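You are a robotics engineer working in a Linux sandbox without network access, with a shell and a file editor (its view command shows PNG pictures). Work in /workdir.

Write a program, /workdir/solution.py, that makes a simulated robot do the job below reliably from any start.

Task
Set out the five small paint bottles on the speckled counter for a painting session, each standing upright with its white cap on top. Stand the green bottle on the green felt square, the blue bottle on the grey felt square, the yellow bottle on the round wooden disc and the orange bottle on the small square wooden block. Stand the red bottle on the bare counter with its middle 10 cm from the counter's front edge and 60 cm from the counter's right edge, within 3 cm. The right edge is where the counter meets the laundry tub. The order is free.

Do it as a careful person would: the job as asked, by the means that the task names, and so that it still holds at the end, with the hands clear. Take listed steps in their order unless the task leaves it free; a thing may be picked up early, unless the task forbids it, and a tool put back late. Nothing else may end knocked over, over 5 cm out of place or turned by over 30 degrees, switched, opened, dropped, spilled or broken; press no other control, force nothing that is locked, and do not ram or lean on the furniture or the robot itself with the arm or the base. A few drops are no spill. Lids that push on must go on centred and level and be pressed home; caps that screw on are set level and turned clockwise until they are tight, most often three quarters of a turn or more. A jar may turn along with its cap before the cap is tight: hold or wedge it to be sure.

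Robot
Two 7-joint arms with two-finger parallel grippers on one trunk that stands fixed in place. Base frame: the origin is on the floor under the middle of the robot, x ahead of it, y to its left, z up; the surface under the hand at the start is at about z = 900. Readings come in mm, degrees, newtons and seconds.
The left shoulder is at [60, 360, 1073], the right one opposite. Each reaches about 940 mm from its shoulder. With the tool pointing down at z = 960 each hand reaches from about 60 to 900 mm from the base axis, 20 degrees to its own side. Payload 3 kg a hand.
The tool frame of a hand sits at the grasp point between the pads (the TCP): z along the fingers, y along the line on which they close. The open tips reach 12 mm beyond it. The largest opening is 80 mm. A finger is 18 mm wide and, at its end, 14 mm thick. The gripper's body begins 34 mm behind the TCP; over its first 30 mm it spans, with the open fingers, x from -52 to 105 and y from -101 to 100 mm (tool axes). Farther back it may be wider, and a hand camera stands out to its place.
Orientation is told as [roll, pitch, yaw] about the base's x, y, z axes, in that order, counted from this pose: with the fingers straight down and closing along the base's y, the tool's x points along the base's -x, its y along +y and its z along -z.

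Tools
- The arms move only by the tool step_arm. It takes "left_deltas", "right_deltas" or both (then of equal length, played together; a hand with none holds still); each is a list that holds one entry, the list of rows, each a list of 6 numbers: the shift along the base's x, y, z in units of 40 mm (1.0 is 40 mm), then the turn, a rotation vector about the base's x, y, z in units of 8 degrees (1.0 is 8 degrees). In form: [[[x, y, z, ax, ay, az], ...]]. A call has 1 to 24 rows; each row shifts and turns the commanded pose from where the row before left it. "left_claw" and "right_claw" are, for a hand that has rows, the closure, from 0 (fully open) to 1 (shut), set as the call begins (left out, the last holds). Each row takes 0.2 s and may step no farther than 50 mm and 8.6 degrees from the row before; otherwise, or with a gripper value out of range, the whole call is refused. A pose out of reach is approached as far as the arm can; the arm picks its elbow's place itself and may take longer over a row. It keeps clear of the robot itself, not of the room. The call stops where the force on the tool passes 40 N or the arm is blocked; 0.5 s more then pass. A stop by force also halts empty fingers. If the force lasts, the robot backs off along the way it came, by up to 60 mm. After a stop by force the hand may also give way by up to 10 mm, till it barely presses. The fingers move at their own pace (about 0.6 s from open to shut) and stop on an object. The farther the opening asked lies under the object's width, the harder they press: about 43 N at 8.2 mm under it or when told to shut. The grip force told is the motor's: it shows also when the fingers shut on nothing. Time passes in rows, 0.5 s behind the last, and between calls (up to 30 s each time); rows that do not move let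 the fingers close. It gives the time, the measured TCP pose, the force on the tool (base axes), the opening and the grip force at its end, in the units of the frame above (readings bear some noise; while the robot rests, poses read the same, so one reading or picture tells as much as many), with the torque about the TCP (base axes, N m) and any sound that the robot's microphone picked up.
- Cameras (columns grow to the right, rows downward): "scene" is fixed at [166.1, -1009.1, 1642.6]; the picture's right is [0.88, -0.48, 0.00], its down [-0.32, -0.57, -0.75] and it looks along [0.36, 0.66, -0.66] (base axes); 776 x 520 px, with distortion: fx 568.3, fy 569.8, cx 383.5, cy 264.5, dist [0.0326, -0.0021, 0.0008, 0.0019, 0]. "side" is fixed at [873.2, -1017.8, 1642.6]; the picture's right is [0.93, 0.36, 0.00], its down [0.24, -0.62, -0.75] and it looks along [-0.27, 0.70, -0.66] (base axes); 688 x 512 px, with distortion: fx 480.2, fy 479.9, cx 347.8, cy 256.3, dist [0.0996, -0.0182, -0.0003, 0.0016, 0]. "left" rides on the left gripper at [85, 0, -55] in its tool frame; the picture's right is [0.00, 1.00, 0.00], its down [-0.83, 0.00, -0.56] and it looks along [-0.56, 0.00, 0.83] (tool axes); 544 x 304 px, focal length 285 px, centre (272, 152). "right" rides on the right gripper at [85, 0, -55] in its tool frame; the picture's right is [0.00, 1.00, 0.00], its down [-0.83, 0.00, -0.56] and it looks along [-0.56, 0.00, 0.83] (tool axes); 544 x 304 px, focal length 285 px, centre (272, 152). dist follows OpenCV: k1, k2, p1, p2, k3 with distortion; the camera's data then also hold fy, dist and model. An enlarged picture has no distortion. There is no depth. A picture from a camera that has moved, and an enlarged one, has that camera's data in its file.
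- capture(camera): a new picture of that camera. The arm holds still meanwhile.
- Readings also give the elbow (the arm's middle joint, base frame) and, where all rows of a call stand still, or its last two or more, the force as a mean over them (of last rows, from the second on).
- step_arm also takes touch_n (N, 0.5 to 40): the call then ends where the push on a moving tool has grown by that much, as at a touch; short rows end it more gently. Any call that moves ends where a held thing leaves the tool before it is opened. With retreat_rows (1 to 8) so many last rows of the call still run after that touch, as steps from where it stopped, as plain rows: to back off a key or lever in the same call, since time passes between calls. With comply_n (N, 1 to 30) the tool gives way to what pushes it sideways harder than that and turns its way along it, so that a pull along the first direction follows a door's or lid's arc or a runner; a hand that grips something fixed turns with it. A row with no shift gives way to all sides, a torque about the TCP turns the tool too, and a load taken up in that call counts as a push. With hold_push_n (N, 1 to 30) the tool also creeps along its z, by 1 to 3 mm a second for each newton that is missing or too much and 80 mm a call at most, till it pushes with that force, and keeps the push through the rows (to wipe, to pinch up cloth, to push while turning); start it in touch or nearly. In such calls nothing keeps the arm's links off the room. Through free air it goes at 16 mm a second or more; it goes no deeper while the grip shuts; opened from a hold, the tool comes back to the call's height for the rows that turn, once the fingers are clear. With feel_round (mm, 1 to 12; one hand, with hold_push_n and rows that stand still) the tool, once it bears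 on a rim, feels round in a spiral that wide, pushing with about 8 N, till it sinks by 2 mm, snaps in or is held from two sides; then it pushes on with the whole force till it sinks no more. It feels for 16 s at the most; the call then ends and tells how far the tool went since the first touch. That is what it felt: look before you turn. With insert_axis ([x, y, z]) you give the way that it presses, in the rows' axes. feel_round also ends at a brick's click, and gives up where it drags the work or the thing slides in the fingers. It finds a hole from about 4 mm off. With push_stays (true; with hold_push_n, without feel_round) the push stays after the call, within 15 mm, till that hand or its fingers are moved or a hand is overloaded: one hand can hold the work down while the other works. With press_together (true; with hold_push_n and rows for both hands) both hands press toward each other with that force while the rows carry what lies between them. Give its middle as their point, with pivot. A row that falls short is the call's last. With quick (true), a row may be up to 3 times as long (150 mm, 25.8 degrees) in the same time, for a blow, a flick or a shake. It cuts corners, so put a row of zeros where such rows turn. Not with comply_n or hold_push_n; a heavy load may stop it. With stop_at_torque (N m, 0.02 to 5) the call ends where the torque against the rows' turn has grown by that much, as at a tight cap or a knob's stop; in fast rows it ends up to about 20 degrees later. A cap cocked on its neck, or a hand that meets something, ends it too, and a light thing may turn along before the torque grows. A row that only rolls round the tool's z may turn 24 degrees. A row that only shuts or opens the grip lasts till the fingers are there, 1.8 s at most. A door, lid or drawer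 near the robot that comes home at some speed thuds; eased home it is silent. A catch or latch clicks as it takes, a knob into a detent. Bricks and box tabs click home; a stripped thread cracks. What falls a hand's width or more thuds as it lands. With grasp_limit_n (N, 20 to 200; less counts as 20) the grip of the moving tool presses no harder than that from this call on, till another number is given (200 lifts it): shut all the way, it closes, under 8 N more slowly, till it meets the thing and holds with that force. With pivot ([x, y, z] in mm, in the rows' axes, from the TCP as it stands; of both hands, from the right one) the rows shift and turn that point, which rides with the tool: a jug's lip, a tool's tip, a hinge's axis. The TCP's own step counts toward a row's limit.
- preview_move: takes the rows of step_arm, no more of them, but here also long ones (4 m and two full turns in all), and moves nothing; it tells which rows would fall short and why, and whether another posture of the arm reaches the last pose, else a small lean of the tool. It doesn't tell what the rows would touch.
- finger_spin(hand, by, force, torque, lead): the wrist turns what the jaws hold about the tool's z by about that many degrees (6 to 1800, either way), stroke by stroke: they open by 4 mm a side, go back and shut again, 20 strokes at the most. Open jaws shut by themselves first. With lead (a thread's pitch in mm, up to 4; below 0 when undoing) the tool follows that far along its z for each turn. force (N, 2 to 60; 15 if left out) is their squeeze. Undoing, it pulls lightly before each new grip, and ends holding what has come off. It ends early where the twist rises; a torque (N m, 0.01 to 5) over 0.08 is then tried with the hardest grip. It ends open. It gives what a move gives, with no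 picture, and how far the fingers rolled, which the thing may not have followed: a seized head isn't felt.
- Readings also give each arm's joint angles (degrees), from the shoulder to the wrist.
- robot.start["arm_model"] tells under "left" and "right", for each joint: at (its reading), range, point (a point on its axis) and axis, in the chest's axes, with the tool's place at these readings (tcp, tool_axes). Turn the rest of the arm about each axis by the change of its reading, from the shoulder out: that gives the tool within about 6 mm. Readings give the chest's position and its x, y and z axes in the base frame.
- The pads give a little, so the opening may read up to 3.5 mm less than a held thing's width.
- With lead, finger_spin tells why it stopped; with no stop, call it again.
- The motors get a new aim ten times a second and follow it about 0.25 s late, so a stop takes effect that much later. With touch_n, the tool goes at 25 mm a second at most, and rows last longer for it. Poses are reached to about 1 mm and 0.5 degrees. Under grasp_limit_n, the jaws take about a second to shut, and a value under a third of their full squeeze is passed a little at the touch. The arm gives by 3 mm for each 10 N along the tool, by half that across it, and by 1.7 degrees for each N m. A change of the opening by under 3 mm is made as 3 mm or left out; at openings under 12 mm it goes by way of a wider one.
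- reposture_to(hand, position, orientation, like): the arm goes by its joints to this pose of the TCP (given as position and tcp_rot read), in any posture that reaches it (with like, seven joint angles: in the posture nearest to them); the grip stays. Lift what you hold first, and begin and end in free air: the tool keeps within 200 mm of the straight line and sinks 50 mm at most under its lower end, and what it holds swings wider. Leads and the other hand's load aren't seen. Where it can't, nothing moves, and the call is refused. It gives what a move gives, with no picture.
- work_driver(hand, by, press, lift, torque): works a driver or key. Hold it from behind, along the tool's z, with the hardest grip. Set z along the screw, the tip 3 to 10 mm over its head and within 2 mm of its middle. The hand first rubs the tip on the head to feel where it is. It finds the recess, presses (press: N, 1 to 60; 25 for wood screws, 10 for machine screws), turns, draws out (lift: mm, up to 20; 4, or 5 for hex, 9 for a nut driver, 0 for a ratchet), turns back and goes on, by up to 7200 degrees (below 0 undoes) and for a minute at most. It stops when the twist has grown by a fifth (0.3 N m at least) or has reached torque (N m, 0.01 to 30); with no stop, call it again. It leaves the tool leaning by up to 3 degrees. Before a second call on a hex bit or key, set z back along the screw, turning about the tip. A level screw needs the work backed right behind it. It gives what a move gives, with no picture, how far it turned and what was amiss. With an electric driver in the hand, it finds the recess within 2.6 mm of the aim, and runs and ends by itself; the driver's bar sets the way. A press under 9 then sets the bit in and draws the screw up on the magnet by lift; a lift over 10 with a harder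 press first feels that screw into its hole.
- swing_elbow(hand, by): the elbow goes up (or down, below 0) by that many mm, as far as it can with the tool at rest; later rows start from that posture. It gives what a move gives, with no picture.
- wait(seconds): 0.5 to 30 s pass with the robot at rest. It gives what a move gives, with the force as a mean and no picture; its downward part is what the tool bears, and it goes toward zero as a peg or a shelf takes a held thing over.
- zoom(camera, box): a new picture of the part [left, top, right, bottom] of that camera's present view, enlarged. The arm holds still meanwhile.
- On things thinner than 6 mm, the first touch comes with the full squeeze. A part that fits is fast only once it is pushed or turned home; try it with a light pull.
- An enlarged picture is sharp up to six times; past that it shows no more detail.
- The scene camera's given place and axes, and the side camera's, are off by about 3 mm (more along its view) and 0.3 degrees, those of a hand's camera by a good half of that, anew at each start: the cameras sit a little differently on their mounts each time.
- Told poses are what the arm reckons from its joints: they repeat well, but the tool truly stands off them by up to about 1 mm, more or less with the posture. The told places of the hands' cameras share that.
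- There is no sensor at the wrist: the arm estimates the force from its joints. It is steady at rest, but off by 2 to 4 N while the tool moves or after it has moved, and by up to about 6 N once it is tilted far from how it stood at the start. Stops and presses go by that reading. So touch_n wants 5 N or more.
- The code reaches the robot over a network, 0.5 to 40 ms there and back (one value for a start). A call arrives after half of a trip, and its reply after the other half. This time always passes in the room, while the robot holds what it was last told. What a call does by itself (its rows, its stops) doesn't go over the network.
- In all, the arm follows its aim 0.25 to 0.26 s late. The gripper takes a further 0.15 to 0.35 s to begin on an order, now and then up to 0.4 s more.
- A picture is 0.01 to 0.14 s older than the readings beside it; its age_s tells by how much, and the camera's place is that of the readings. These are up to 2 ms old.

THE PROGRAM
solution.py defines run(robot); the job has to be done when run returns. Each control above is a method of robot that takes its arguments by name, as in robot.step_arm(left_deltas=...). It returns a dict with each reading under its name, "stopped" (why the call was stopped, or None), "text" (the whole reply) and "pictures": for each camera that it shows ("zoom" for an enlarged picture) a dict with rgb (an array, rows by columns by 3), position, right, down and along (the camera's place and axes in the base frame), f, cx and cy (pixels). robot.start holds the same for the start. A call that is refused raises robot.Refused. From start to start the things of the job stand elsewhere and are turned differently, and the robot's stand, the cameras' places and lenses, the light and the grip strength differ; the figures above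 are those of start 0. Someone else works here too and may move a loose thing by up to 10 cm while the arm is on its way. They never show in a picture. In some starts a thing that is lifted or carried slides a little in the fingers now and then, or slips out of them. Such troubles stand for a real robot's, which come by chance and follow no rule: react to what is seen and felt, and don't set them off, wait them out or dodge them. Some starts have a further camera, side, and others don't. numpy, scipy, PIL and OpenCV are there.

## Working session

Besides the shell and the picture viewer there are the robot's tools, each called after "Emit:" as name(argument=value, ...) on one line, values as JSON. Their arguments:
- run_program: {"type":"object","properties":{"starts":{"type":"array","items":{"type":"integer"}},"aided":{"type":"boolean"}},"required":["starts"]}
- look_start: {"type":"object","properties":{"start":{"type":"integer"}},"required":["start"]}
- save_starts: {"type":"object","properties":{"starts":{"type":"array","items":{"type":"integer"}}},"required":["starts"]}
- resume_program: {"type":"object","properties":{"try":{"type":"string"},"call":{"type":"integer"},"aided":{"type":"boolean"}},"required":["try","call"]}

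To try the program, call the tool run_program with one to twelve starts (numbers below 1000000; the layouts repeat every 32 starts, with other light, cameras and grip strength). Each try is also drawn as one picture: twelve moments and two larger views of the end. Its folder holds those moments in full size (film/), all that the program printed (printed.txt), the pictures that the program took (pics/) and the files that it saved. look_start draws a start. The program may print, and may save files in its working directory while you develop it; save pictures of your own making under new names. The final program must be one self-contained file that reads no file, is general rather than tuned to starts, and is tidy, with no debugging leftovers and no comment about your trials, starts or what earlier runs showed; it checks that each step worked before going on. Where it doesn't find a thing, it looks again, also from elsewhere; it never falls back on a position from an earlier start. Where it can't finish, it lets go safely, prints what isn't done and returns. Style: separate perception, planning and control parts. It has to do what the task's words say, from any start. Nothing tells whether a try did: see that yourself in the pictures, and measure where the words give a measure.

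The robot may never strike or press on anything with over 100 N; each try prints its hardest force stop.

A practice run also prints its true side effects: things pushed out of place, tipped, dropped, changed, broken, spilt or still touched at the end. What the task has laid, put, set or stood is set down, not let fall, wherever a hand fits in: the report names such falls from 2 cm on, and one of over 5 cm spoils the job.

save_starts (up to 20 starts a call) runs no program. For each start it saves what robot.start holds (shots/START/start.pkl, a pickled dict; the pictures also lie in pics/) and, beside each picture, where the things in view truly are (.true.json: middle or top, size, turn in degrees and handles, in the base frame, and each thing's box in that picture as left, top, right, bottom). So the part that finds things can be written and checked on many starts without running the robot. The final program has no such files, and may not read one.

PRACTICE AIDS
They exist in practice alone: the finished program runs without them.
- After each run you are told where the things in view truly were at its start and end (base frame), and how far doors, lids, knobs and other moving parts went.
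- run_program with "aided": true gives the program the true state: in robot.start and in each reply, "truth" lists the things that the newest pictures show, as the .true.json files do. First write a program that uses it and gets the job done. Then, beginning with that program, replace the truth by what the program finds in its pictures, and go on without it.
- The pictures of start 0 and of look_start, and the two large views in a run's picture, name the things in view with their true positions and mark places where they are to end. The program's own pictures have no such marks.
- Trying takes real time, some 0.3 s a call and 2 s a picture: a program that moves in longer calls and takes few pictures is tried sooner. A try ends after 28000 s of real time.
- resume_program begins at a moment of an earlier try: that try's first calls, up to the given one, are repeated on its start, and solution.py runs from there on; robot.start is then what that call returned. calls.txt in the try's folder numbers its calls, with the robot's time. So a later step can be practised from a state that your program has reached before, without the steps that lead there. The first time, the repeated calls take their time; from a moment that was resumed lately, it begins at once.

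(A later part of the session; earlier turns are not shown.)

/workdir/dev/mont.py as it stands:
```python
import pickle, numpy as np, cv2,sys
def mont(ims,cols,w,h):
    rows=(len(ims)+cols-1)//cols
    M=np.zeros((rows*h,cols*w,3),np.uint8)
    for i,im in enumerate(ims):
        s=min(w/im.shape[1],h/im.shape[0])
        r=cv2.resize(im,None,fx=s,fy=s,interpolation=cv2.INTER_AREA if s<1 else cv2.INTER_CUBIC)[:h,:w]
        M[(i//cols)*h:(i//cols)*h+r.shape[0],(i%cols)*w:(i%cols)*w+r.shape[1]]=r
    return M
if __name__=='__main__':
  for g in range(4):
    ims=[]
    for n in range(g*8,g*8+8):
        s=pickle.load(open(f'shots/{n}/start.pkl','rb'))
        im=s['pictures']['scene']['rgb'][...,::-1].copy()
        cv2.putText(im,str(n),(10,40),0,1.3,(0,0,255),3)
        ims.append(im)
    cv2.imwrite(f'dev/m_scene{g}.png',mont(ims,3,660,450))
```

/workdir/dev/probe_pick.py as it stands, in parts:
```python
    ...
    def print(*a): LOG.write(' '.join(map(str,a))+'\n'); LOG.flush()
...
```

Emit:
run_program(starts=[320,321,322,323,324,325,326,327,328,329,330,331])

```text
start 320: the program ran to its end; ended at 247 s after 172 calls; force stops 0; side effects: none; picture: runs/018_start320/film.png
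truly, at the start (base frame, mm): paint bottle middle [560.0, 156.0, 949.0], turned 81.0 degrees; felt patch middle [702.0, 265.0, 903.0], turned 2.0 degrees; paint bottle middle [720.0, 180.0, 949.0], turned 0.0 degrees; felt patch middle [586.0, 248.0, 903.0], turned -74.0 degrees; paint bottle middle [580.0, -250.0, 949.0], turned 0.0 degrees; wooden blank middle [631.0, -333.0, 904.0], turned 46.0 degrees; paint bottle middle [653.0, -243.0, 949.0], turned 62.0 degrees; printing block middle [630.0, 79.0, 912.0], turned -173.0 degrees; paint bottle middle [611.0, 14.0, 949.0], turned 166.0 degrees; dye counter top top [650.0, -160.0, 900.0], turned -90.0 degrees; hot plate dial middle [707.0, -370.0, 939.0], turned to 0.0 degrees (shut 0.0, open 160.0); dye pot middle [860.0, -320.0, 1035.0], turned -90.0 degrees; dye jug middle [620.0, -520.0, 972.0], turned -90.0 degrees; hot plate middle [852.0, -320.0, 941.0], turned -90.0 degrees; magnifier light middle [612.0, 406.0, 969.0], turned -90.0 degrees; batik wax pot dial middle [802.0, 240.0, 932.0], turned to 0.0 degrees (shut 0.0, open 140.0)
truly, at the end (base frame, mm): paint bottle middle [703.0, 264.0, 955.0], turned 80.0 degrees; felt patch middle [702.0, 265.0, 903.0], turned 2.0 degrees; paint bottle middle [585.0, 249.0, 955.0], turned -33.0 degrees; felt patch middle [586.0, 248.0, 903.0], turned -74.0 degrees; paint bottle middle [633.0, -331.0, 957.0], turned 30.0 degrees; wooden blank middle [631.0, -333.0, 904.0], turned 46.0 degrees; paint bottle middle [633.0, 81.0, 973.0], turned 99.0 degrees; printing block middle [630.0, 79.0, 912.0], turned -173.0 degrees; paint bottle middle [634.0, -174.0, 949.0], turned 166.0 degrees; dye counter top top [650.0, -160.0, 900.0], turned -90.0 degrees;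 magnifier light middle [612.0, 406.0, 969.0], turned -90.0 degrees; magnifier light switch middle [612.0, 412.0, 920.0], turned to -10.0 degrees (shut -10.0, open 10.0); spare battery middle [730.0, 390.0, 925.0], turned 0.0 degrees; flat battery middle [730.0, 430.0, 925.0], turned 0.0 degrees; batik wax pot dial middle [802.0, 240.0, 932.0], turned to 0.0 degrees (shut 0.0, open 140.0); brass cleaner jug middle [670.0, 610.0, 972.0], turned -90.0 degrees
truly, parts that move: hot plate dial turns from 0 (shut) to 160 (open) degrees: 0 at the start, 0 to 0 on the way, 0 at the end; batik wax pot dial turns from 0 (shut) to 140 (open) degrees: 0 at the start, 0 to 0 on the way, 0 at the end; magnifier light switch turns from -10 (shut) to 10 (open) degrees: -10 at the start, -10 to -10 on the way, -10 at the end; ultrasonic cleaner start key slides from 0 (shut) to 3 (open) mm: -0 at the start, -0 to -0 on the way, -0 at the end; ultrasonic cleaner lid turns from 0 (shut) to 95 (open) degrees: -0 at the start, -0 to -0 on the way, -0 at the end; wool wash bottle pump slides from 0 (shut) to 16 (open) mm: -0 at the start, -0 to -0 on the way, -0 at the end; kettle switch turns from 0 (shut) to 14 (open) degrees: 0 at the start, 0 to 0 on the way, 0 at the end; kettle lid turns from 0 (shut) to 82 (open) degrees: -0 at the start, -0 to -0 on the way, -0 at the end
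All five bottles stand on their places.

start 321: the program ran to its end; ended at 261 s after 193 calls; force stops 0; side effects: none; picture: runs/018_start321/film.png
truly, at the start (base frame, mm): paint bottle middle [580.0, 155.0, 949.0], turned 109.0 degrees; felt patch middle [740.0, 282.0, 903.0], turned 121.0 degrees; paint bottle middle [706.0, 176.0, 949.0], turned -75.0 degrees; felt patch middle [579.0, 263.0, 903.0], turned 109.0 degrees; paint bottle middle [588.0, -224.0, 949.0], turned -44.0 degrees; wooden blank middle [599.0, -376.0, 904.0], turned -4.0 degrees; paint bottle middle [681.0, -231.0, 949.0], turned 55.0 degrees; printing block middle [627.0, 66.0, 912.0], turned 161.0 degrees; paint bottle middle [645.0, -32.0, 949.0], turned 159.0 degrees; dye counter top top [650.0, -160.0, 900.0], turned -90.0 degrees; hot plate dial middle [707.0, -370.0, 939.0], turned to 0.0 degrees (shut 0.0, open 160.0); dye jug middle [620.0, -520.0, 972.0], turned -90.0 degrees; magnifier light middle [612.0, 406.0, 969.0], turned -90.0 degrees; magnifier light switch middle [612.0, 412.0, 920.0], turned to -10.0 degrees (shut -10.0, open 10.0); dye pot middle [860.0, -320.0, 1035.0], turned -90.0 degrees; spare battery middle [730.0, 390.0, 925.0], turned 0.0 degrees
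truly, at the end (base frame, mm): paint bottle middle [744.0, 282.0, 955.0], turned 109.0 degrees; felt patch middle [740.0, 282.0, 903.0], turned 121.0 degrees; paint bottle middle [579.0, 264.0, 955.0], turned -75.0 degrees; felt patch middle [579.0, 263.0, 903.0], turned 109.0 degrees; paint bottle middle [600.0, -376.0, 957.0], turned -137.0 degrees; wooden blank middle [599.0, -376.0, 904.0], turned -4.0 degrees; paint bottle middle [632.0, 66.0, 973.0], turned 59.0 degrees; printing block middle [627.0, 66.0, 912.0], turned 161.0 degrees; paint bottle middle [624.0, -178.0, 949.0], turned 129.0 degrees; dye counter top top [650.0, -160.0, 900.0], turned -90.0 degrees; magnifier light middle [612.0, 406.0, 969.0], turned -90.0 degrees; magnifier light switch middle [612.0, 412.0, 920.0], turned to -10.0 degrees (shut -10.0, open 10.0); spare battery middle [730.0, 390.0, 925.0], turned 0.0 degrees; flat battery middle [730.0, 430.0, 925.0], turned 0.0 degrees; batik wax pot dial middle [802.0, 240.0, 932.0], turned to 0.0 degrees (shut 0.0, open 140.0); batik wax pot middle [885.0, 240.0, 955.0], turned -90.0 degrees
truly, parts that move: hot plate dial turns from 0 (shut) to 160 (open) degrees: 0 at the start, 0 to 0 on the way, 0 at the end; magnifier light switch turns from -10 (shut) to 10 (open) degrees: -10 at the start, -10 to -10 on the way, -10 at the end; batik wax pot dial turns from 0 (shut) to 140 (open) degrees: 0 at the start, 0 to 0 on the way, 0 at the end; ultrasonic cleaner start key slides from 0 (shut) to 3 (open) mm: -0 at the start, -0 to -0 on the way, -0 at the end; ultrasonic cleaner lid turns from 0 (shut) to 95 (open) degrees: -0 at the start, -0 to -0 on the way, -0 at the end; wool wash bottle pump slides from 0 (shut) to 16 (open)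 mm: -0 at the start, -0 to -0 on the way, -0 at the end; kettle switch turns from 0 (shut) to 14 (open) degrees: 0 at the start, 0 to 0 on the way, 0 at the end
Interrupted: stopped in row 7 (right hand): the held thing left the tool; the commanded pose is now the measured one
All five bottles stand on their places.

start 322: the program ran to its end; ended at 239 s after 169 calls; force stops 0; side effects: none; picture: runs/018_start322/film.png
truly, at the start (base frame, mm): paint bottle middle [548.0, 235.0, 949.0], turned 156.0 degrees; felt patch middle [680.0, 320.0, 903.0], turned 0.0 degrees; paint bottle middle [670.0, 230.0, 949.0], turned 0.0 degrees; felt patch middle [555.0, 326.0, 903.0], turned -61.0 degrees; paint bottle middle [548.0, -160.0, 949.0], turned 169.0 degrees; wooden blank middle [533.0, -298.0, 904.0], turned 50.0 degrees; paint bottle middle [620.0, -190.0, 949.0], turned 0.0 degrees; printing block middle [688.0, -74.0, 912.0], turned 1.0 degrees; paint bottle middle [590.0, 54.0, 949.0], turned 52.0 degrees; dye counter top top [600.0, -110.0, 900.0], turned -90.0 degrees; dye pot middle [810.0, -270.0, 1035.0], turned -90.0 degrees; hot plate dial middle [657.0, -320.0, 939.0], turned to 0.0 degrees (shut 0.0, open 160.0); magnifier light middle [562.0, 456.0, 969.0], turned -90.0 degrees; ultrasonic cleaner start key middle [754.0, 10.0, 942.0], slid to -0.0 (shut 0.0, open 3.0); hot plate middle [802.0, -270.0, 941.0], turned -90.0 degrees; magnifier light switch middle [562.0, 462.0, 920.0], turned to -10.0 degrees (shut -10.0, open 10.0)
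truly, at the end (base frame, mm): paint bottle middle [682.0, 320.0, 955.0], turned 156.0 degrees; felt patch middle [680.0, 320.0, 903.0], turned 0.0 degrees; paint bottle middle [556.0, 328.0, 955.0], turned 40.0 degrees; felt patch middle [555.0, 326.0, 903.0], turned -61.0 degrees; paint bottle middle [534.0, -299.0, 957.0], turned 169.0 degrees; wooden blank middle [533.0, -298.0, 904.0], turned 50.0 degrees; paint bottle middle [689.0, -76.0, 973.0], turned -19.0 degrees; printing block middle [688.0, -74.0, 912.0], turned 1.0 degrees; paint bottle middle [583.0, -134.0, 949.0], turned 22.0 degrees; dye counter top top [600.0, -110.0, 900.0], turned -90.0 degrees; magnifier light middle [562.0, 456.0, 969.0], turned -90.0 degrees; magnifier light switch middle [562.0, 462.0, 920.0], turned to -10.0 degrees (shut -10.0, open 10.0); spare battery middle [680.0, 440.0, 925.0], turned 0.0 degrees; batik wax pot dial middle [752.0, 290.0, 932.0], turned to 0.0 degrees (shut 0.0, open 140.0); flat battery middle [680.0, 480.0, 925.0], turned 0.0 degrees; batik wax pot middle [835.0, 290.0, 955.0], turned -90.0 degrees
truly, parts that move: hot plate dial turns from 0 (shut) to 160 (open) degrees: 0 at the start, 0 to 0 on the way, 0 at the end; ultrasonic cleaner start key slides from 0 (shut) to 3 (open) mm: -0 at the start, -0 to -0 on the way, -0 at the end; magnifier light switch turns from -10 (shut) to 10 (open) degrees: -10 at the start, -10 to -10 on the way, -10 at the end; batik wax pot dial turns from 0 (shut) to 140 (open) degrees: 0 at the start, 0 to 0 on the way, 0 at the end; ultrasonic cleaner lid turns from 0 (shut) to 95 (open) degrees: -0 at the start, -0 to -0 on the way, -0 at the end; wool wash bottle pump slides from 0 (shut) to 16 (open) mm: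 -0 at the start, -0 to -0 on the way, -0 at the end; kettle switch turns from 0 (shut) to 14 (open) degrees: 0 at the start, 0 to 0 on the way, 0 at the end; kettle lid turns from 0 (shut) to 82 (open) degrees: -0 at the start, -0 to -0 on the way, -0 at the end
All five bottles stand on their places.

start 323: the program ran to its end; ended at 275 s after 189 calls; force stops 0; side effects: none; picture: runs/018_start323/film.png
truly, at the start (base frame, mm): paint bottle middle [530.0, 270.0, 949.0], turned 0.0 degrees; felt patch middle [669.0, 362.0, 903.0], turned 10.0 degrees; paint bottle middle [670.0, 280.0, 949.0], turned 0.0 degrees; felt patch middle [538.0, 356.0, 903.0], turned 70.0 degrees; paint bottle middle [540.0, -135.0, 949.0], turned 78.0 degrees; wooden blank middle [538.0, -227.0, 904.0], turned 151.0 degrees; paint bottle middle [620.0, -140.0, 949.0], turned 0.0 degrees; printing block middle [515.0, 183.0, 912.0], turned 0.0 degrees; paint bottle middle [563.0, 116.0, 949.0], turned -19.0 degrees; dye counter top top [600.0, -60.0, 900.0], turned -90.0 degrees; hot plate dial middle [657.0, -270.0, 939.0], turned to 0.0 degrees (shut 0.0, open 160.0); dye jug middle [570.0, -420.0, 972.0], turned -90.0 degrees; dye pot middle [810.0, -220.0, 1035.0], turned -90.0 degrees; magnifier light middle [562.0, 506.0, 969.0], turned -90.0 degrees; hot plate middle [802.0, -220.0, 941.0], turned -90.0 degrees; magnifier light switch middle [562.0, 512.0, 920.0], turned to -10.0 degrees (shut -10.0, open 10.0)
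truly, at the end (base frame, mm): paint bottle middle [669.0, 362.0, 955.0], turned 30.0 degrees; felt patch middle [669.0, 362.0, 903.0], turned 10.0 degrees; paint bottle middle [537.0, 356.0, 955.0], turned 0.0 degrees; felt patch middle [538.0, 356.0, 903.0], turned 70.0 degrees; paint bottle middle [538.0, -228.0, 957.0], turned 78.0 degrees; wooden blank middle [538.0, -227.0, 904.0], turned 151.0 degrees; paint bottle middle [518.0, 182.0, 973.0], turned -1.0 degrees; printing block middle [515.0, 183.0, 912.0], turned 0.0 degrees; paint bottle middle [580.0, -81.0, 949.0], turned -19.0 degrees; dye counter top top [600.0, -60.0, 900.0], turned -90.0 degrees; magnifier light middle [562.0, 506.0, 969.0], turned -90.0 degrees; magnifier light switch middle [562.0, 512.0, 920.0], turned to -10.0 degrees (shut -10.0, open 10.0); spare battery middle [680.0, 490.0, 925.0], turned 0.0 degrees; batik wax pot dial middle [752.0, 340.0, 932.0], turned to 0.0 degrees (shut 0.0, open 140.0); flat battery middle [680.0, 530.0, 925.0], turned 0.0 degrees; batik wax pot middle [835.0, 340.0, 955.0], turned -90.0 degrees
truly, parts that move: hot plate dial turns from 0 (shut) to 160 (open) degrees: 0 at the start, 0 to 0 on the way, 0 at the end; magnifier light switch turns from -10 (shut) to 10 (open) degrees: -10 at the start, -10 to -10 on the way, -10 at the end; ultrasonic cleaner start key slides from 0 (shut) to 3 (open) mm: -0 at the start, -0 to -0 on the way, -0 at the end; batik wax pot dial turns from 0 (shut) to 140 (open) degrees: 0 at the start, 0 to 0 on the way, 0 at the end; wool wash bottle pump slides from 0 (shut) to 16 (open) mm: -0 at the start, -0 to -0 on the way, -0 at the end; kettle switch turns from 0 (shut) to 14 (open) degrees: 0 at the start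, 0 to 0 on the way, 0 at the end; kettle lid turns from 0 (shut) to 82 (open) degrees: -0 at the start, -0 to -0 on the way, -0 at the end; ultrasonic cleaner lid turns from 0 (shut) to 95 (open) degrees: -0 at the start, -0 to -0 on the way, -0 at the end
Interrupted: stopped in row 10 (right hand): the held thing left the tool; the commanded pose is now the measured one
All five bottles stand on their places.

start 324: the program ran to its end; ended at 219 s after 157 calls; force stops 0; side effects: none; picture: runs/018_start324/film.png
truly, at the start (base frame, mm): paint bottle middle [509.0, -249.0, 949.0], turned -82.0 degrees; felt patch middle [649.0, -279.0, 903.0], turned 87.0 degrees; paint bottle middle [580.0, -345.0, 949.0], turned 49.0 degrees; felt patch middle [442.0, -327.0, 903.0], turned 170.0 degrees; paint bottle middle [229.0, -542.0, 949.0], turned 174.0 degrees; wooden blank middle [170.0, -665.0, 904.0], turned -45.0 degrees; paint bottle middle [269.0, -608.0, 949.0], turned -45.0 degrees; printing block middle [356.0, -552.0, 912.0], turned -71.0 degrees; paint bottle middle [389.0, -431.0, 949.0], turned -45.0 degrees; dye counter top top [311.0, -537.0, 900.0], turned -135.0 degrees; ultrasonic cleaner start key middle [505.0, -561.0, 942.0], slid to -0.0 (shut 0.0, open 3.0); ultrasonic cleaner lid middle [601.0, -586.0, 999.0], turned to -0.0 degrees (shut 0.0, open 95.0); magnifier light middle [685.0, -111.0, 969.0], turned -135.0 degrees; magnifier light switch middle [688.0, -105.0, 920.0], turned to -10.0 degrees (shut -10.0, open 10.0); ultrasonic cleaner middle [592.0, -578.0, 948.0], turned -135.0 degrees; dye pot middle [347.0, -799.0, 1035.0], turned -135.0 degrees
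truly, at the end (base frame, mm): paint bottle middle [649.0, -279.0, 955.0], turned -81.0 degrees; felt patch middle [649.0, -279.0, 903.0], turned 87.0 degrees; paint bottle middle [443.0, -326.0, 955.0], turned 49.0 degrees; felt patch middle [442.0, -327.0, 903.0], turned 170.0 degrees; paint bottle middle [171.0, -667.0, 957.0], turned 14.0 degrees; wooden blank middle [170.0, -665.0, 904.0], turned -45.0 degrees; paint bottle middle [356.0, -556.0, 973.0], turned -65.0 degrees; printing block middle [356.0, -552.0, 912.0], turned -71.0 degrees; paint bottle middle [283.0, -531.0, 949.0], turned -74.0 degrees; dye counter top top [311.0, -537.0, 900.0], turned -135.0 degrees; magnifier light middle [685.0, -111.0, 969.0], turned -135.0 degrees; magnifier light switch middle [688.0, -105.0, 920.0], turned to -10.0 degrees (shut -10.0, open 10.0); spare battery middle [757.0, -205.0, 925.0], turned -45.0 degrees; batik wax pot dial middle [702.0, -362.0, 932.0], turned to 0.0 degrees (shut 0.0, open 140.0); flat battery middle [785.0, -176.0, 925.0], turned -45.0 degrees; batik wax pot middle [760.0, -420.0, 955.0], turned -135.0 degrees
truly, parts that move: ultrasonic cleaner start key slides from 0 (shut) to 3 (open) mm: -0 at the start, -0 to -0 on the way, -0 at the end; ultrasonic cleaner lid turns from 0 (shut) to 95 (open) degrees: -0 at the start, -0 to -0 on the way, -0 at the end; magnifier light switch turns from -10 (shut) to 10 (open) degrees: -10 at the start, -10 to -10 on the way, -10 at the end; batik wax pot dial turns from 0 (shut) to 140 (open) degrees: 0 at the start, 0 to 0 on the way, 0 at the end; label printer print key slides from 0 (shut) to 3 (open) mm: -0 at the start, -0 to -0 on the way, -0 at the end; hot plate dial turns from 0 (shut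) to 160 (open) degrees: 0 at the start, 0 to 0 on the way, 0 at the end; wool wash bottle pump slides from 0 (shut) to 16 (open) mm: -0 at the start, -0 to -0 on the way, -0 at the end; kettle switch turns from 0 (shut) to 14 (open) degrees: 0 at the start, 0 to 0 on the way, 0 at the end
All five bottles stand on their places.

start 325: the program ran to its end; ended at 244 s after 164 calls; force stops 0; side effects: none; picture: runs/018_start325/film.png
truly, at the start (base frame, mm): paint bottle middle [570.0, 295.0, 949.0], turned 172.0 degrees; felt patch middle [742.0, 390.0, 903.0], turned 119.0 degrees; paint bottle middle [723.0, 298.0, 949.0], turned 101.0 degrees; felt patch middle [582.0, 396.0, 903.0], turned -86.0 degrees; paint bottle middle [571.0, -127.0, 949.0], turned 46.0 degrees; wooden blank middle [612.0, -261.0, 904.0], turned -68.0 degrees; paint bottle middle [655.0, -142.0, 949.0], turned -128.0 degrees; printing block middle [656.0, -14.0, 912.0], turned 84.0 degrees; paint bottle middle [630.0, 158.0, 949.0], turned 157.0 degrees; dye counter top top [650.0, -60.0, 900.0], turned -90.0 degrees; dye pot middle [860.0, -220.0, 1035.0], turned -90.0 degrees; hot plate dial middle [707.0, -270.0, 939.0], turned to 0.0 degrees (shut 0.0, open 160.0); dye jug middle [620.0, -420.0, 972.0], turned -90.0 degrees; magnifier light middle [612.0, 506.0, 969.0], turned -90.0 degrees; magnifier light switch middle [612.0, 512.0, 920.0], turned to -10.0 degrees (shut -10.0, open 10.0); hot plate middle [852.0, -220.0, 941.0], turned -90.0 degrees
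truly, at the end (base frame, mm): paint bottle middle [743.0, 391.0, 955.0], turned 172.0 degrees; felt patch middle [742.0, 390.0, 903.0], turned 119.0 degrees; paint bottle middle [582.0, 398.0, 955.0], turned 122.0 degrees; felt patch middle [582.0, 396.0, 903.0], turned -86.0 degrees; paint bottle middle [612.0, -261.0, 957.0], turned 36.0 degrees; wooden blank middle [612.0, -261.0, 904.0], turned -68.0 degrees; paint bottle middle [660.0, -13.0, 973.0], turned -128.0 degrees; printing block middle [656.0, -14.0, 912.0], turned 84.0 degrees; paint bottle middle [630.0, -77.0, 949.0], turned -163.0 degrees; dye counter top top [650.0, -60.0, 900.0], turned -90.0 degrees; magnifier light middle [612.0, 506.0, 969.0], turned -90.0 degrees; magnifier light switch middle [612.0, 512.0, 920.0], turned to -10.0 degrees (shut -10.0, open 10.0); spare battery middle [730.0, 490.0, 925.0], turned 0.0 degrees; flat battery middle [730.0, 530.0, 925.0], turned 0.0 degrees; batik wax pot dial middle [802.0, 340.0, 932.0], turned to 0.0 degrees (shut 0.0, open 140.0); batik wax pot middle [885.0, 340.0, 955.0], turned -90.0 degrees
truly, parts that move: hot plate dial turns from 0 (shut) to 160 (open) degrees: 0 at the start, 0 to 0 on the way, 0 at the end; magnifier light switch turns from -10 (shut) to 10 (open) degrees: -10 at the start, -10 to -10 on the way, -10 at the end; ultrasonic cleaner start key slides from 0 (shut) to 3 (open) mm: -0 at the start, -0 to -0 on the way, -0 at the end; batik wax pot dial turns from 0 (shut) to 140 (open) degrees: 0 at the start, 0 to 0 on the way, 0 at the end; ultrasonic cleaner lid turns from 0 (shut) to 95 (open) degrees: -0 at the start, -0 to -0 on the way, -0 at the end; wool wash bottle pump slides from 0 (shut) to 16 (open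) mm: -0 at the start, -0 to -0 on the way, -0 at the end; kettle switch turns from 0 (shut) to 14 (open) degrees: 0 at the start, 0 to 0 on the way, 0 at the end; kettle lid turns from 0 (shut) to 82 (open) degrees: -0 at the start, -0 to -0 on the way, -0 at the end
All five bottles stand on their places.

start 326: the program ran to its end; ended at 234 s after 168 calls; force stops 0; side effects: none; picture: runs/018_start326/film.png
truly, at the start (base frame, mm): paint bottle middle [534.0, 291.0, 949.0], turned 47.0 degrees; felt patch middle [603.0, 200.0, 903.0], turned -86.0 degrees; paint bottle middle [674.0, 291.0, 949.0], turned -128.0 degrees; felt patch middle [586.0, 379.0, 903.0], turned -179.0 degrees; paint bottle middle [539.0, -162.0, 949.0], turned -169.0 degrees; wooden blank middle [590.0, -250.0, 904.0], turned 0.0 degrees; paint bottle middle [622.0, -155.0, 949.0], turned -42.0 degrees; printing block middle [689.0, -4.0, 912.0], turned 16.0 degrees; paint bottle middle [578.0, 92.0, 949.0], turned 131.0 degrees; dye counter top top [600.0, -60.0, 900.0], turned -90.0 degrees; hot plate dial middle [657.0, -270.0, 939.0], turned to 0.0 degrees (shut 0.0, open 160.0); dye pot middle [810.0, -220.0, 1035.0], turned -90.0 degrees; dye jug middle [570.0, -420.0, 972.0], turned -90.0 degrees; hot plate middle [802.0, -220.0, 941.0], turned -90.0 degrees; magnifier light middle [562.0, 506.0, 969.0], turned -90.0 degrees; magnifier light switch middle [562.0, 512.0, 920.0], turned to -10.0 degrees (shut -10.0, open 10.0)
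truly, at the end (base frame, mm): paint bottle middle [607.0, 203.0, 955.0], turned 49.0 degrees; felt patch middle [603.0, 200.0, 903.0], turned -86.0 degrees; paint bottle middle [580.0, 381.0, 955.0], turned -64.0 degrees; felt patch middle [586.0, 379.0, 903.0], turned -179.0 degrees; paint bottle middle [591.0, -248.0, 957.0], turned -159.0 degrees; wooden blank middle [590.0, -250.0, 904.0], turned 0.0 degrees; paint bottle middle [692.0, -3.0, 973.0], turned -43.0 degrees; printing block middle [689.0, -4.0, 912.0], turned 16.0 degrees; paint bottle middle [573.0, -87.0, 949.0], turned 132.0 degrees; dye counter top top [600.0, -60.0, 900.0], turned -90.0 degrees; magnifier light middle [562.0, 506.0, 969.0], turned -90.0 degrees; magnifier light switch middle [562.0, 512.0, 920.0], turned to -10.0 degrees (shut -10.0, open 10.0); spare battery middle [680.0, 490.0, 925.0], turned 0.0 degrees; batik wax pot dial middle [752.0, 340.0, 932.0], turned to 0.0 degrees (shut 0.0, open 140.0); flat battery middle [680.0, 530.0, 925.0], turned 0.0 degrees; batik wax pot middle [835.0, 340.0, 955.0], turned -90.0 degrees
truly, parts that move: hot plate dial turns from 0 (shut) to 160 (open) degrees: 0 at the start, 0 to 0 on the way, 0 at the end; magnifier light switch turns from -10 (shut) to 10 (open) degrees: -10 at the start, -10 to -10 on the way, -10 at the end; ultrasonic cleaner start key slides from 0 (shut) to 3 (open) mm: -0 at the start, -0 to -0 on the way, -0 at the end; batik wax pot dial turns from 0 (shut) to 140 (open) degrees: 0 at the start, 0 to 0 on the way, 0 at the end; wool wash bottle pump slides from 0 (shut) to 16 (open) mm: -0 at the start, -0 to -0 on the way, -0 at the end; kettle switch turns from 0 (shut) to 14 (open) degrees: 0 at the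 start, 0 to 0 on the way, 0 at the end; kettle lid turns from 0 (shut) to 82 (open) degrees: -0 at the start, -0 to -0 on the way, -0 at the end; ultrasonic cleaner lid turns from 0 (shut) to 95 (open) degrees: -0 at the start, -0 to -0 on the way, -0 at the end
All five bottles stand on their places.

start 327: the program ran to its end; ended at 236 s after 166 calls; force stops 0; side effects: none; picture: runs/018_start327/film.png
truly, at the start (base frame, mm): paint bottle middle [530.0, 220.0, 949.0], turned 0.0 degrees; felt patch middle [671.0, 321.0, 903.0], turned 26.0 degrees; paint bottle middle [670.0, 230.0, 949.0], turned 0.0 degrees; felt patch middle [550.0, 320.0, 903.0], turned 0.0 degrees; paint bottle middle [530.0, -171.0, 949.0], turned 170.0 degrees; wooden blank middle [565.0, -308.0, 904.0], turned 113.0 degrees; paint bottle middle [615.0, -179.0, 949.0], turned 157.0 degrees; printing block middle [651.0, -56.0, 912.0], turned -79.0 degrees; paint bottle middle [597.0, 85.0, 949.0], turned -174.0 degrees; dye counter top top [600.0, -110.0, 900.0], turned -90.0 degrees; dye pot middle [810.0, -270.0, 1035.0], turned -90.0 degrees; hot plate dial middle [657.0, -320.0, 939.0], turned to 0.0 degrees (shut 0.0, open 160.0); hot plate middle [802.0, -270.0, 941.0], turned -90.0 degrees; dye jug middle [570.0, -470.0, 972.0], turned -90.0 degrees; batik wax pot dial middle [752.0, 290.0, 932.0], turned to 0.0 degrees (shut 0.0, open 140.0); magnifier light middle [562.0, 456.0, 969.0], turned -90.0 degrees
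truly, at the end (base frame, mm): paint bottle middle [673.0, 321.0, 955.0], turned 0.0 degrees; felt patch middle [671.0, 321.0, 903.0], turned 26.0 degrees; paint bottle middle [550.0, 321.0, 955.0], turned 20.0 degrees; felt patch middle [550.0, 320.0, 903.0], turned 0.0 degrees; paint bottle middle [566.0, -309.0, 957.0], turned 159.0 degrees; wooden blank middle [565.0, -308.0, 904.0], turned 113.0 degrees; paint bottle middle [652.0, -55.0, 973.0], turned 156.0 degrees; printing block middle [651.0, -56.0, 912.0], turned -79.0 degrees; paint bottle middle [580.0, -131.0, 949.0], turned -175.0 degrees; dye counter top top [600.0, -110.0, 900.0], turned -90.0 degrees; magnifier light middle [562.0, 456.0, 969.0], turned -90.0 degrees; magnifier light switch middle [562.0, 462.0, 920.0], turned to -10.0 degrees (shut -10.0, open 10.0); spare battery middle [680.0, 440.0, 925.0], turned 0.0 degrees; batik wax pot dial middle [752.0, 290.0, 932.0], turned to 0.0 degrees (shut 0.0, open 140.0); flat battery middle [680.0, 480.0, 925.0], turned 0.0 degrees; batik wax pot middle [835.0, 290.0, 955.0], turned -90.0 degrees
truly, parts that move: hot plate dial turns from 0 (shut) to 160 (open) degrees: 0 at the start, 0 to 0 on the way, 0 at the end; batik wax pot dial turns from 0 (shut) to 140 (open) degrees: 0 at the start, 0 to 0 on the way, 0 at the end; ultrasonic cleaner start key slides from 0 (shut) to 3 (open) mm: -0 at the start, -0 to -0 on the way, -0 at the end; magnifier light switch turns from -10 (shut) to 10 (open) degrees: -10 at the start, -10 to -10 on the way, -10 at the end; ultrasonic cleaner lid turns from 0 (shut) to 95 (open) degrees: -0 at the start, -0 to -0 on the way, -0 at the end; wool wash bottle pump slides from 0 (shut) to 16 (open) mm: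 -0 at the start, -0 to -0 on the way, -0 at the end; kettle switch turns from 0 (shut) to 14 (open) degrees: 0 at the start, 0 to 0 on the way, 0 at the end; kettle lid turns from 0 (shut) to 82 (open) degrees: -0 at the start, -0 to -0 on the way, -0 at the end
All five bottles stand on their places.

start 328: the program ran to its end; ended at 237 s after 166 calls; force stops 0; side effects: none; picture: runs/018_start328/film.png
truly, at the start (base frame, mm): paint bottle middle [561.0, 233.0, 949.0], turned 156.0 degrees; felt patch middle [692.0, 340.0, 903.0], turned -56.0 degrees; paint bottle middle [675.0, 250.0, 949.0], turned 105.0 degrees; felt patch middle [550.0, 320.0, 903.0], turned 0.0 degrees; paint bottle middle [541.0, -200.0, 949.0], turned -150.0 degrees; wooden blank middle [609.0, -313.0, 904.0], turned 0.0 degrees; paint bottle middle [634.0, -171.0, 949.0], turned 32.0 degrees; printing block middle [508.0, 17.0, 912.0], turned 98.0 degrees; paint bottle middle [597.0, 39.0, 949.0], turned -6.0 degrees; dye counter top top [600.0, -110.0, 900.0], turned -90.0 degrees; dye pot middle [810.0, -270.0, 1035.0], turned -90.0 degrees; hot plate dial middle [657.0, -320.0, 939.0], turned to 0.0 degrees (shut 0.0, open 160.0); hot plate middle [802.0, -270.0, 941.0], turned -90.0 degrees; ultrasonic cleaner start key middle [754.0, 10.0, 942.0], slid to -0.0 (shut 0.0, open 3.0); batik wax pot dial middle [752.0, 290.0, 932.0], turned to 0.0 degrees (shut 0.0, open 140.0); magnifier light middle [562.0, 456.0, 969.0], turned -90.0 degrees
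truly, at the end (base frame, mm): paint bottle middle [693.0, 341.0, 955.0], turned 156.0 degrees; felt patch middle [692.0, 340.0, 903.0], turned -56.0 degrees; paint bottle middle [551.0, 322.0, 955.0], turned 105.0 degrees; felt patch middle [550.0, 320.0, 903.0], turned 0.0 degrees; paint bottle middle [610.0, -314.0, 957.0], turned 150.0 degrees; wooden blank middle [609.0, -313.0, 904.0], turned 0.0 degrees; paint bottle middle [510.0, 17.0, 973.0], turned 32.0 degrees; printing block middle [508.0, 17.0, 912.0], turned 98.0 degrees; paint bottle middle [578.0, -124.0, 949.0], turned -5.0 degrees; dye counter top top [600.0, -110.0, 900.0], turned -90.0 degrees; magnifier light middle [562.0, 456.0, 969.0], turned -90.0 degrees; magnifier light switch middle [562.0, 462.0, 920.0], turned to -10.0 degrees (shut -10.0, open 10.0); spare battery middle [680.0, 440.0, 925.0], turned 0.0 degrees; flat battery middle [680.0, 480.0, 925.0], turned 0.0 degrees; batik wax pot dial middle [752.0, 290.0, 932.0], turned to 0.0 degrees (shut 0.0, open 140.0); batik wax pot middle [835.0, 290.0, 955.0], turned -90.0 degrees
truly, parts that move: hot plate dial turns from 0 (shut) to 160 (open) degrees: 0 at the start, 0 to 0 on the way, 0 at the end; ultrasonic cleaner start key slides from 0 (shut) to 3 (open) mm: -0 at the start, -0 to -0 on the way, -0 at the end; batik wax pot dial turns from 0 (shut) to 140 (open) degrees: 0 at the start, 0 to 0 on the way, 0 at the end; ultrasonic cleaner lid turns from 0 (shut) to 95 (open) degrees: -0 at the start, -0 to -0 on the way, -0 at the end; magnifier light switch turns from -10 (shut) to 10 (open) degrees: -10 at the start, -10 to -10 on the way, -10 at the end; wool wash bottle pump slides from 0 (shut) to 16 (open) mm: -0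 at the start, -0 to -0 on the way, -0 at the end; kettle switch turns from 0 (shut) to 14 (open) degrees: 0 at the start, 0 to 0 on the way, 0 at the end; kettle lid turns from 0 (shut) to 82 (open) degrees: -0 at the start, -0 to -0 on the way, -0 at the end
All five bottles stand on their places.

start 329: the program ran to its end; ended at 379 s after 266 calls; force stops 0; side effects: none; picture: runs/018_start329/film.png
truly, at the start (base frame, mm): paint bottle middle [538.0, 205.0, 949.0], turned 86.0 degrees; felt patch middle [703.0, 358.0, 903.0], turned -72.0 degrees; paint bottle middle [670.0, 230.0, 949.0], turned 0.0 degrees; felt patch middle [566.0, 323.0, 903.0], turned 33.0 degrees; paint bottle middle [545.0, -182.0, 949.0], turned 54.0 degrees; wooden blank middle [525.0, -307.0, 904.0], turned -24.0 degrees; paint bottle middle [634.0, -176.0, 949.0], turned 112.0 degrees; printing block middle [526.0, 116.0, 912.0], turned 154.0 degrees; paint bottle middle [589.0, 33.0, 949.0], turned 21.0 degrees; dye counter top top [600.0, -110.0, 900.0], turned -90.0 degrees; hot plate dial middle [657.0, -320.0, 939.0], turned to 0.0 degrees (shut 0.0, open 160.0); batik wax pot dial middle [752.0, 290.0, 932.0], turned to 0.0 degrees (shut 0.0, open 140.0); dye jug middle [570.0, -470.0, 972.0], turned -90.0 degrees; batik wax pot middle [835.0, 290.0, 955.0], turned -90.0 degrees; spare battery middle [680.0, 440.0, 925.0], turned 0.0 degrees; magnifier light middle [562.0, 456.0, 969.0], turned -90.0 degrees
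truly, at the end (base frame, mm): paint bottle middle [706.0, 358.0, 955.0], turned 89.0 degrees; felt patch middle [703.0, 358.0, 903.0], turned -72.0 degrees; paint bottle middle [565.0, 325.0, 955.0], turned 30.0 degrees; felt patch middle [566.0, 323.0, 903.0], turned 33.0 degrees; paint bottle middle [527.0, -306.0, 957.0], turned 54.0 degrees; wooden blank middle [525.0, -307.0, 904.0], turned -24.0 degrees; paint bottle middle [529.0, 116.0, 973.0], turned 112.0 degrees; printing block middle [526.0, 116.0, 912.0], turned 154.0 degrees; paint bottle middle [578.0, -127.0, 949.0], turned 18.0 degrees; dye counter top top [600.0, -110.0, 900.0], turned -90.0 degrees; magnifier light middle [562.0, 456.0, 969.0], turned -90.0 degrees; magnifier light switch middle [562.0, 462.0, 920.0], turned to -10.0 degrees (shut -10.0, open 10.0); spare battery middle [680.0, 440.0, 925.0], turned 0.0 degrees; flat battery middle [680.0, 480.0, 925.0], turned 0.0 degrees; batik wax pot dial middle [752.0, 290.0, 932.0], turned to 0.0 degrees (shut 0.0, open 140.0); dye jug middle [570.0, -470.0, 972.0], turned -90.0 degrees
truly, parts that move: hot plate dial turns from 0 (shut) to 160 (open) degrees: 0 at the start, 0 to 0 on the way, 0 at the end; batik wax pot dial turns from 0 (shut) to 140 (open) degrees: 0 at the start, 0 to 0 on the way, 0 at the end; ultrasonic cleaner start key slides from 0 (shut) to 3 (open) mm: -0 at the start, -0 to -0 on the way, -0 at the end; magnifier light switch turns from -10 (shut) to 10 (open) degrees: -10 at the start, -10 to -10 on the way, -10 at the end; ultrasonic cleaner lid turns from 0 (shut) to 95 (open) degrees: -0 at the start, -0 to -0 on the way, -0 at the end; wool wash bottle pump slides from 0 (shut) to 16 (open) mm: -0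 at the start, -0 to -0 on the way, -0 at the end; kettle switch turns from 0 (shut) to 14 (open) degrees: 0 at the start, 0 to 0 on the way, 0 at the end; kettle lid turns from 0 (shut) to 82 (open) degrees: -0 at the start, -0 to -0 on the way, -0 at the end
Interrupted: stopped in row 4 (right hand): the held thing left the tool; the commanded pose is now the measured one
Interrupted: stopped in row 10 (right hand): the held thing left the tool; the commanded pose is now the measured one
Interrupted: not where expected: green
All five bottles stand on their places.

start 330: the program ran to its end; ended at 268 s after 191 calls; force stops 0; side effects: none; picture: runs/018_start330/film.png
truly, at the start (base frame, mm): paint bottle middle [550.0, 222.0, 949.0], turned -49.0 degrees; felt patch middle [649.0, 347.0, 903.0], turned 175.0 degrees; paint bottle middle [661.0, 221.0, 949.0], turned -155.0 degrees; felt patch middle [540.0, 319.0, 903.0], turned -16.0 degrees; paint bottle middle [562.0, -214.0, 949.0], turned -93.0 degrees; wooden blank middle [581.0, -305.0, 904.0], turned -91.0 degrees; paint bottle middle [620.0, -190.0, 949.0], turned 0.0 degrees; printing block middle [668.0, -33.0, 912.0], turned 85.0 degrees; paint bottle middle [597.0, 64.0, 949.0], turned -117.0 degrees; dye counter top top [600.0, -110.0, 900.0], turned -90.0 degrees; dye pot middle [810.0, -270.0, 1035.0], turned -90.0 degrees; hot plate dial middle [657.0, -320.0, 939.0], turned to 0.0 degrees (shut 0.0, open 160.0); hot plate middle [802.0, -270.0, 941.0], turned -90.0 degrees; dye jug middle [570.0, -470.0, 972.0], turned -90.0 degrees; ultrasonic cleaner start key middle [754.0, 10.0, 942.0], slid to -0.0 (shut 0.0, open 3.0); magnifier light middle [562.0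, 456.0, 969.0], turned -90.0 degrees
truly, at the end (base frame, mm): paint bottle middle [648.0, 349.0, 955.0], turned -9.0 degrees; felt patch middle [649.0, 347.0, 903.0], turned 175.0 degrees; paint bottle middle [540.0, 320.0, 955.0], turned -153.0 degrees; felt patch middle [540.0, 319.0, 903.0], turned -16.0 degrees; paint bottle middle [583.0, -306.0, 957.0], turned -93.0 degrees; wooden blank middle [581.0, -305.0, 904.0], turned -91.0 degrees; paint bottle middle [673.0, -33.0, 973.0], turned 0.0 degrees; printing block middle [668.0, -33.0, 912.0], turned 85.0 degrees; paint bottle middle [579.0, -129.0, 949.0], turned -148.0 degrees; dye counter top top [600.0, -110.0, 900.0], turned -90.0 degrees; magnifier light middle [562.0, 456.0, 969.0], turned -90.0 degrees; magnifier light switch middle [562.0, 462.0, 920.0], turned to -10.0 degrees (shut -10.0, open 10.0); spare battery middle [680.0, 440.0, 925.0], turned 0.0 degrees; flat battery middle [680.0, 480.0, 925.0], turned 0.0 degrees; batik wax pot dial middle [752.0, 290.0, 932.0], turned to 0.0 degrees (shut 0.0, open 140.0); dye jug middle [570.0, -470.0, 972.0], turned -90.0 degrees
truly, parts that move: hot plate dial turns from 0 (shut) to 160 (open) degrees: 0 at the start, 0 to 0 on the way, 0 at the end; ultrasonic cleaner start key slides from 0 (shut) to 3 (open) mm: -0 at the start, -0 to -0 on the way, -0 at the end; ultrasonic cleaner lid turns from 0 (shut) to 95 (open) degrees: -0 at the start, -0 to -0 on the way, -0 at the end; magnifier light switch turns from -10 (shut) to 10 (open) degrees: -10 at the start, -10 to -10 on the way, -10 at the end; batik wax pot dial turns from 0 (shut) to 140 (open) degrees: 0 at the start, 0 to 0 on the way, 0 at the end; wool wash bottle pump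 slides from 0 (shut) to 16 (open) mm: -0 at the start, -0 to -0 on the way, -0 at the end; kettle switch turns from 0 (shut) to 14 (open) degrees: 0 at the start, 0 to 0 on the way, 0 at the end; kettle lid turns from 0 (shut) to 82 (open) degrees: -0 at the start, -0 to -0 on the way, -0 at the end
Interrupted: stopped in row 5 (left hand): the held thing left the tool; the commanded pose is now the measured one
All five bottles stand on their places.

start 331: the program ran to its end; ended at 627 s after 410 calls; force stops 0; side effects: none; picture: runs/018_start331/film.png
truly, at the start (base frame, mm): paint bottle middle [587.0, 235.0, 949.0], turned 156.0 degrees; felt patch middle [697.0, 346.0, 903.0], turned -94.0 degrees; paint bottle middle [715.0, 217.0, 949.0], turned 123.0 degrees; felt patch middle [576.0, 332.0, 903.0], turned -9.0 degrees; paint bottle middle [571.0, -173.0, 949.0], turned 38.0 degrees; wooden blank middle [621.0, -312.0, 904.0], turned -124.0 degrees; paint bottle middle [664.0, -160.0, 949.0], turned -107.0 degrees; printing block middle [718.0, 62.0, 912.0], turned -109.0 degrees; paint bottle middle [630.0, 56.0, 949.0], turned -114.0 degrees; dye counter top top [650.0, -110.0, 900.0], turned -90.0 degrees; hot plate dial middle [707.0, -320.0, 939.0], turned to 0.0 degrees (shut 0.0, open 160.0); dye jug middle [620.0, -470.0, 972.0], turned -90.0 degrees; dye pot middle [860.0, -270.0, 1035.0], turned -90.0 degrees; hot plate middle [852.0, -270.0, 941.0], turned -90.0 degrees; ultrasonic cleaner start key middle [804.0, 10.0, 942.0], slid to -0.0 (shut 0.0, open 3.0); magnifier light middle [612.0, 456.0, 969.0], turned -90.0 degrees
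truly, at the end (base frame, mm): paint bottle middle [696.0, 349.0, 955.0], turned -168.0 degrees; felt patch middle [697.0, 346.0, 903.0], turned -93.0 degrees; paint bottle middle [575.0, 334.0, 955.0], turned 132.0 degrees; felt patch middle [576.0, 332.0, 903.0], turned -9.0 degrees; paint bottle middle [622.0, -313.0, 957.0], turned 11.0 degrees; wooden blank middle [621.0, -312.0, 904.0], turned -124.0 degrees; paint bottle middle [721.0, 61.0, 973.0], turned -45.0 degrees; printing block middle [718.0, 62.0, 912.0], turned -109.0 degrees; paint bottle middle [627.0, -135.0, 949.0], turned -134.0 degrees; dye counter top top [650.0, -110.0, 900.0], turned -90.0 degrees; magnifier light middle [612.0, 456.0, 969.0], turned -90.0 degrees; magnifier light switch middle [612.0, 462.0, 920.0], turned to -10.0 degrees (shut -10.0, open 10.0); spare battery middle [730.0, 440.0, 925.0], turned 0.0 degrees; flat battery middle [730.0, 480.0, 925.0], turned 0.0 degrees; batik wax pot dial middle [802.0, 290.0, 932.0], turned to 0.0 degrees (shut 0.0, open 140.0); batik wax pot middle [885.0, 290.0, 955.0], turned -90.0 degrees
truly, parts that move: hot plate dial turns from 0 (shut) to 160 (open) degrees: 0 at the start, 0 to 0 on the way, 0 at the end; ultrasonic cleaner start key slides from 0 (shut) to 3 (open) mm: -0 at the start, -0 to -0 on the way, -0 at the end; magnifier light switch turns from -10 (shut) to 10 (open) degrees: -10 at the start, -10 to -10 on the way, -10 at the end; ultrasonic cleaner lid turns from 0 (shut) to 95 (open) degrees: -0 at the start, -0 to -0 on the way, -0 at the end; wool wash bottle pump slides from 0 (shut) to 16 (open) mm: -0 at the start, -0 to -0 on the way, -0 at the end; kettle switch turns from 0 (shut) to 14 (open) degrees: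 0 at the start, 0 to 0 on the way, 0 at the end; batik wax pot dial turns from 0 (shut) to 140 (open) degrees: 0 at the start, 0 to 0 on the way, 0 at the end
Interrupted: stopped in row 4 (right hand): the held thing left the tool; the commanded pose is now the measured one
Interrupted: not where expected: orange
Interrupted: something is in the hand's way
Interrupted: stopped in row 18 (right hand): the held thing left the tool; the commanded pose is now the measured one
Interrupted: stopped in row 5 (right hand): the held thing left the tool; the commanded pose is now the measured one
Interrupted: stopped in row 4 (left hand): the held thing left the tool; the commanded pose is now the measured one
All five bottles stand on their places.
```

View /workdir/runs/018_start331/film.png

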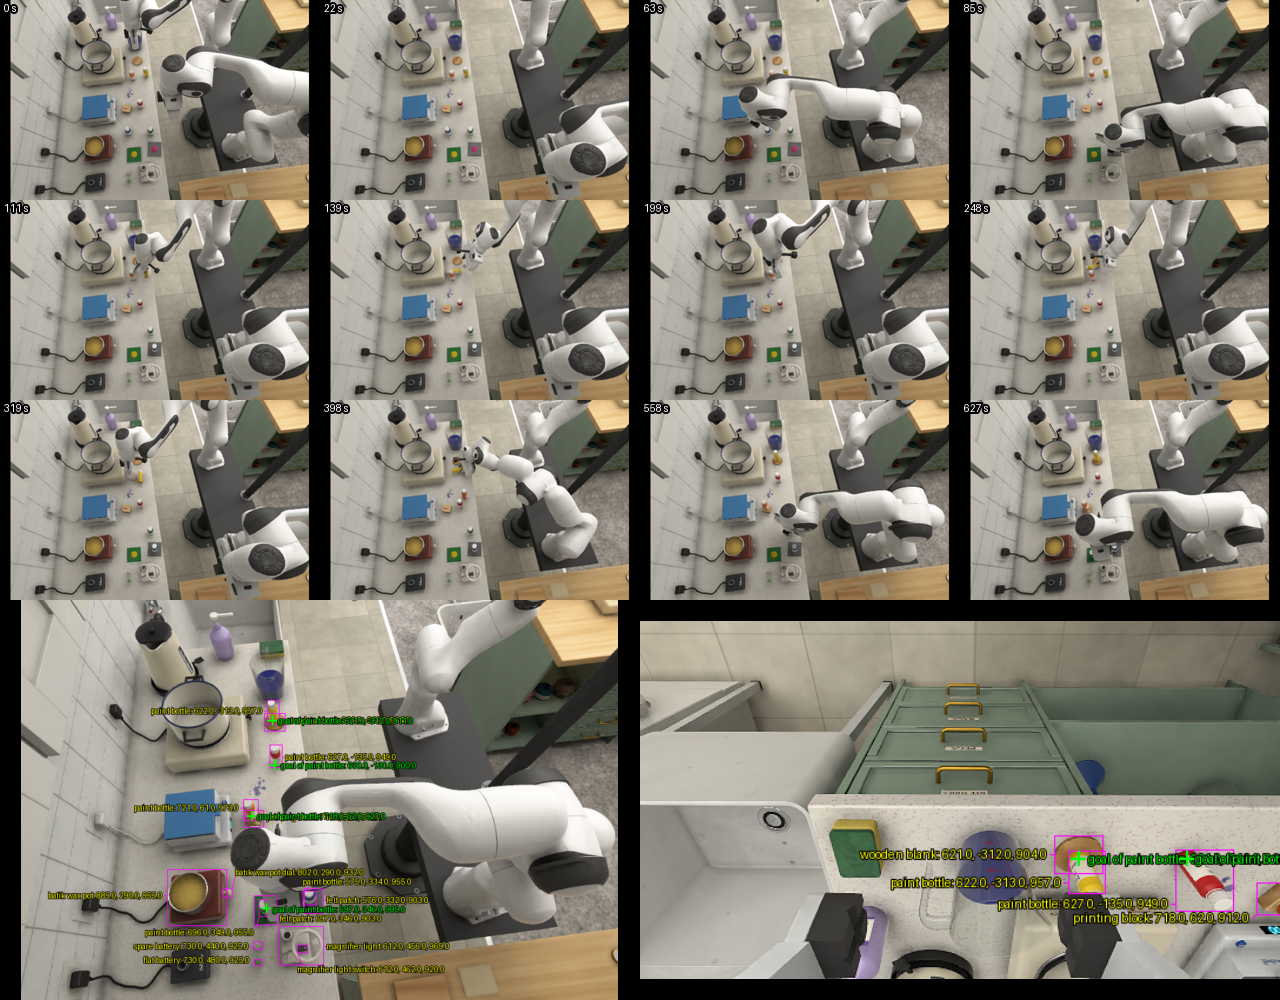

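```bash
cd /workdir && head -5 runs/018_start331/calls.txt | cut -c1-300; grep -n -i "stop\|left the" runs/018_start331/calls.txt | cut -c1-220 | head -40; ls runs/018_start331/pics | head -8; ls runs/018_start331/pics | wc -l
```

```text
1 1.6 s step_arm
2 1.6 s capture
3 3.0 s step_arm
4 3.0 s capture
5 4.8 s step_arm
000_left.json
000_left.png
000_right.json
000_right.png
000_scene.json
000_scene.png
000_side.json
000_side.png
190
```

```bash
cd /workdir && python - <<'E'
import glob,cv2,sys,numpy as np; sys.path.insert(0,'dev')
from mont import mont
fs=[f for f in sorted(glob.glob('runs/018_start331/pics/*.png')) if '/000_' not in f]
print(len(fs),[f.split('/')[-1] for f in fs[20:24]])
ims=[]
for f in fs[21:61:1]:
    im=cv2.imread(f)[::-1,::-1].copy(); cv2.putText(im,f.split('/')[-1][:-4],(5,295),0,1,(0,0,255),2); ims.append(im)
cv2.imwrite('dev/s.png',mont(ims,5,326,182))
E
```

```text
91 ['089_right.png', '091_right.png', '107_right.png', '111_right.png']
```

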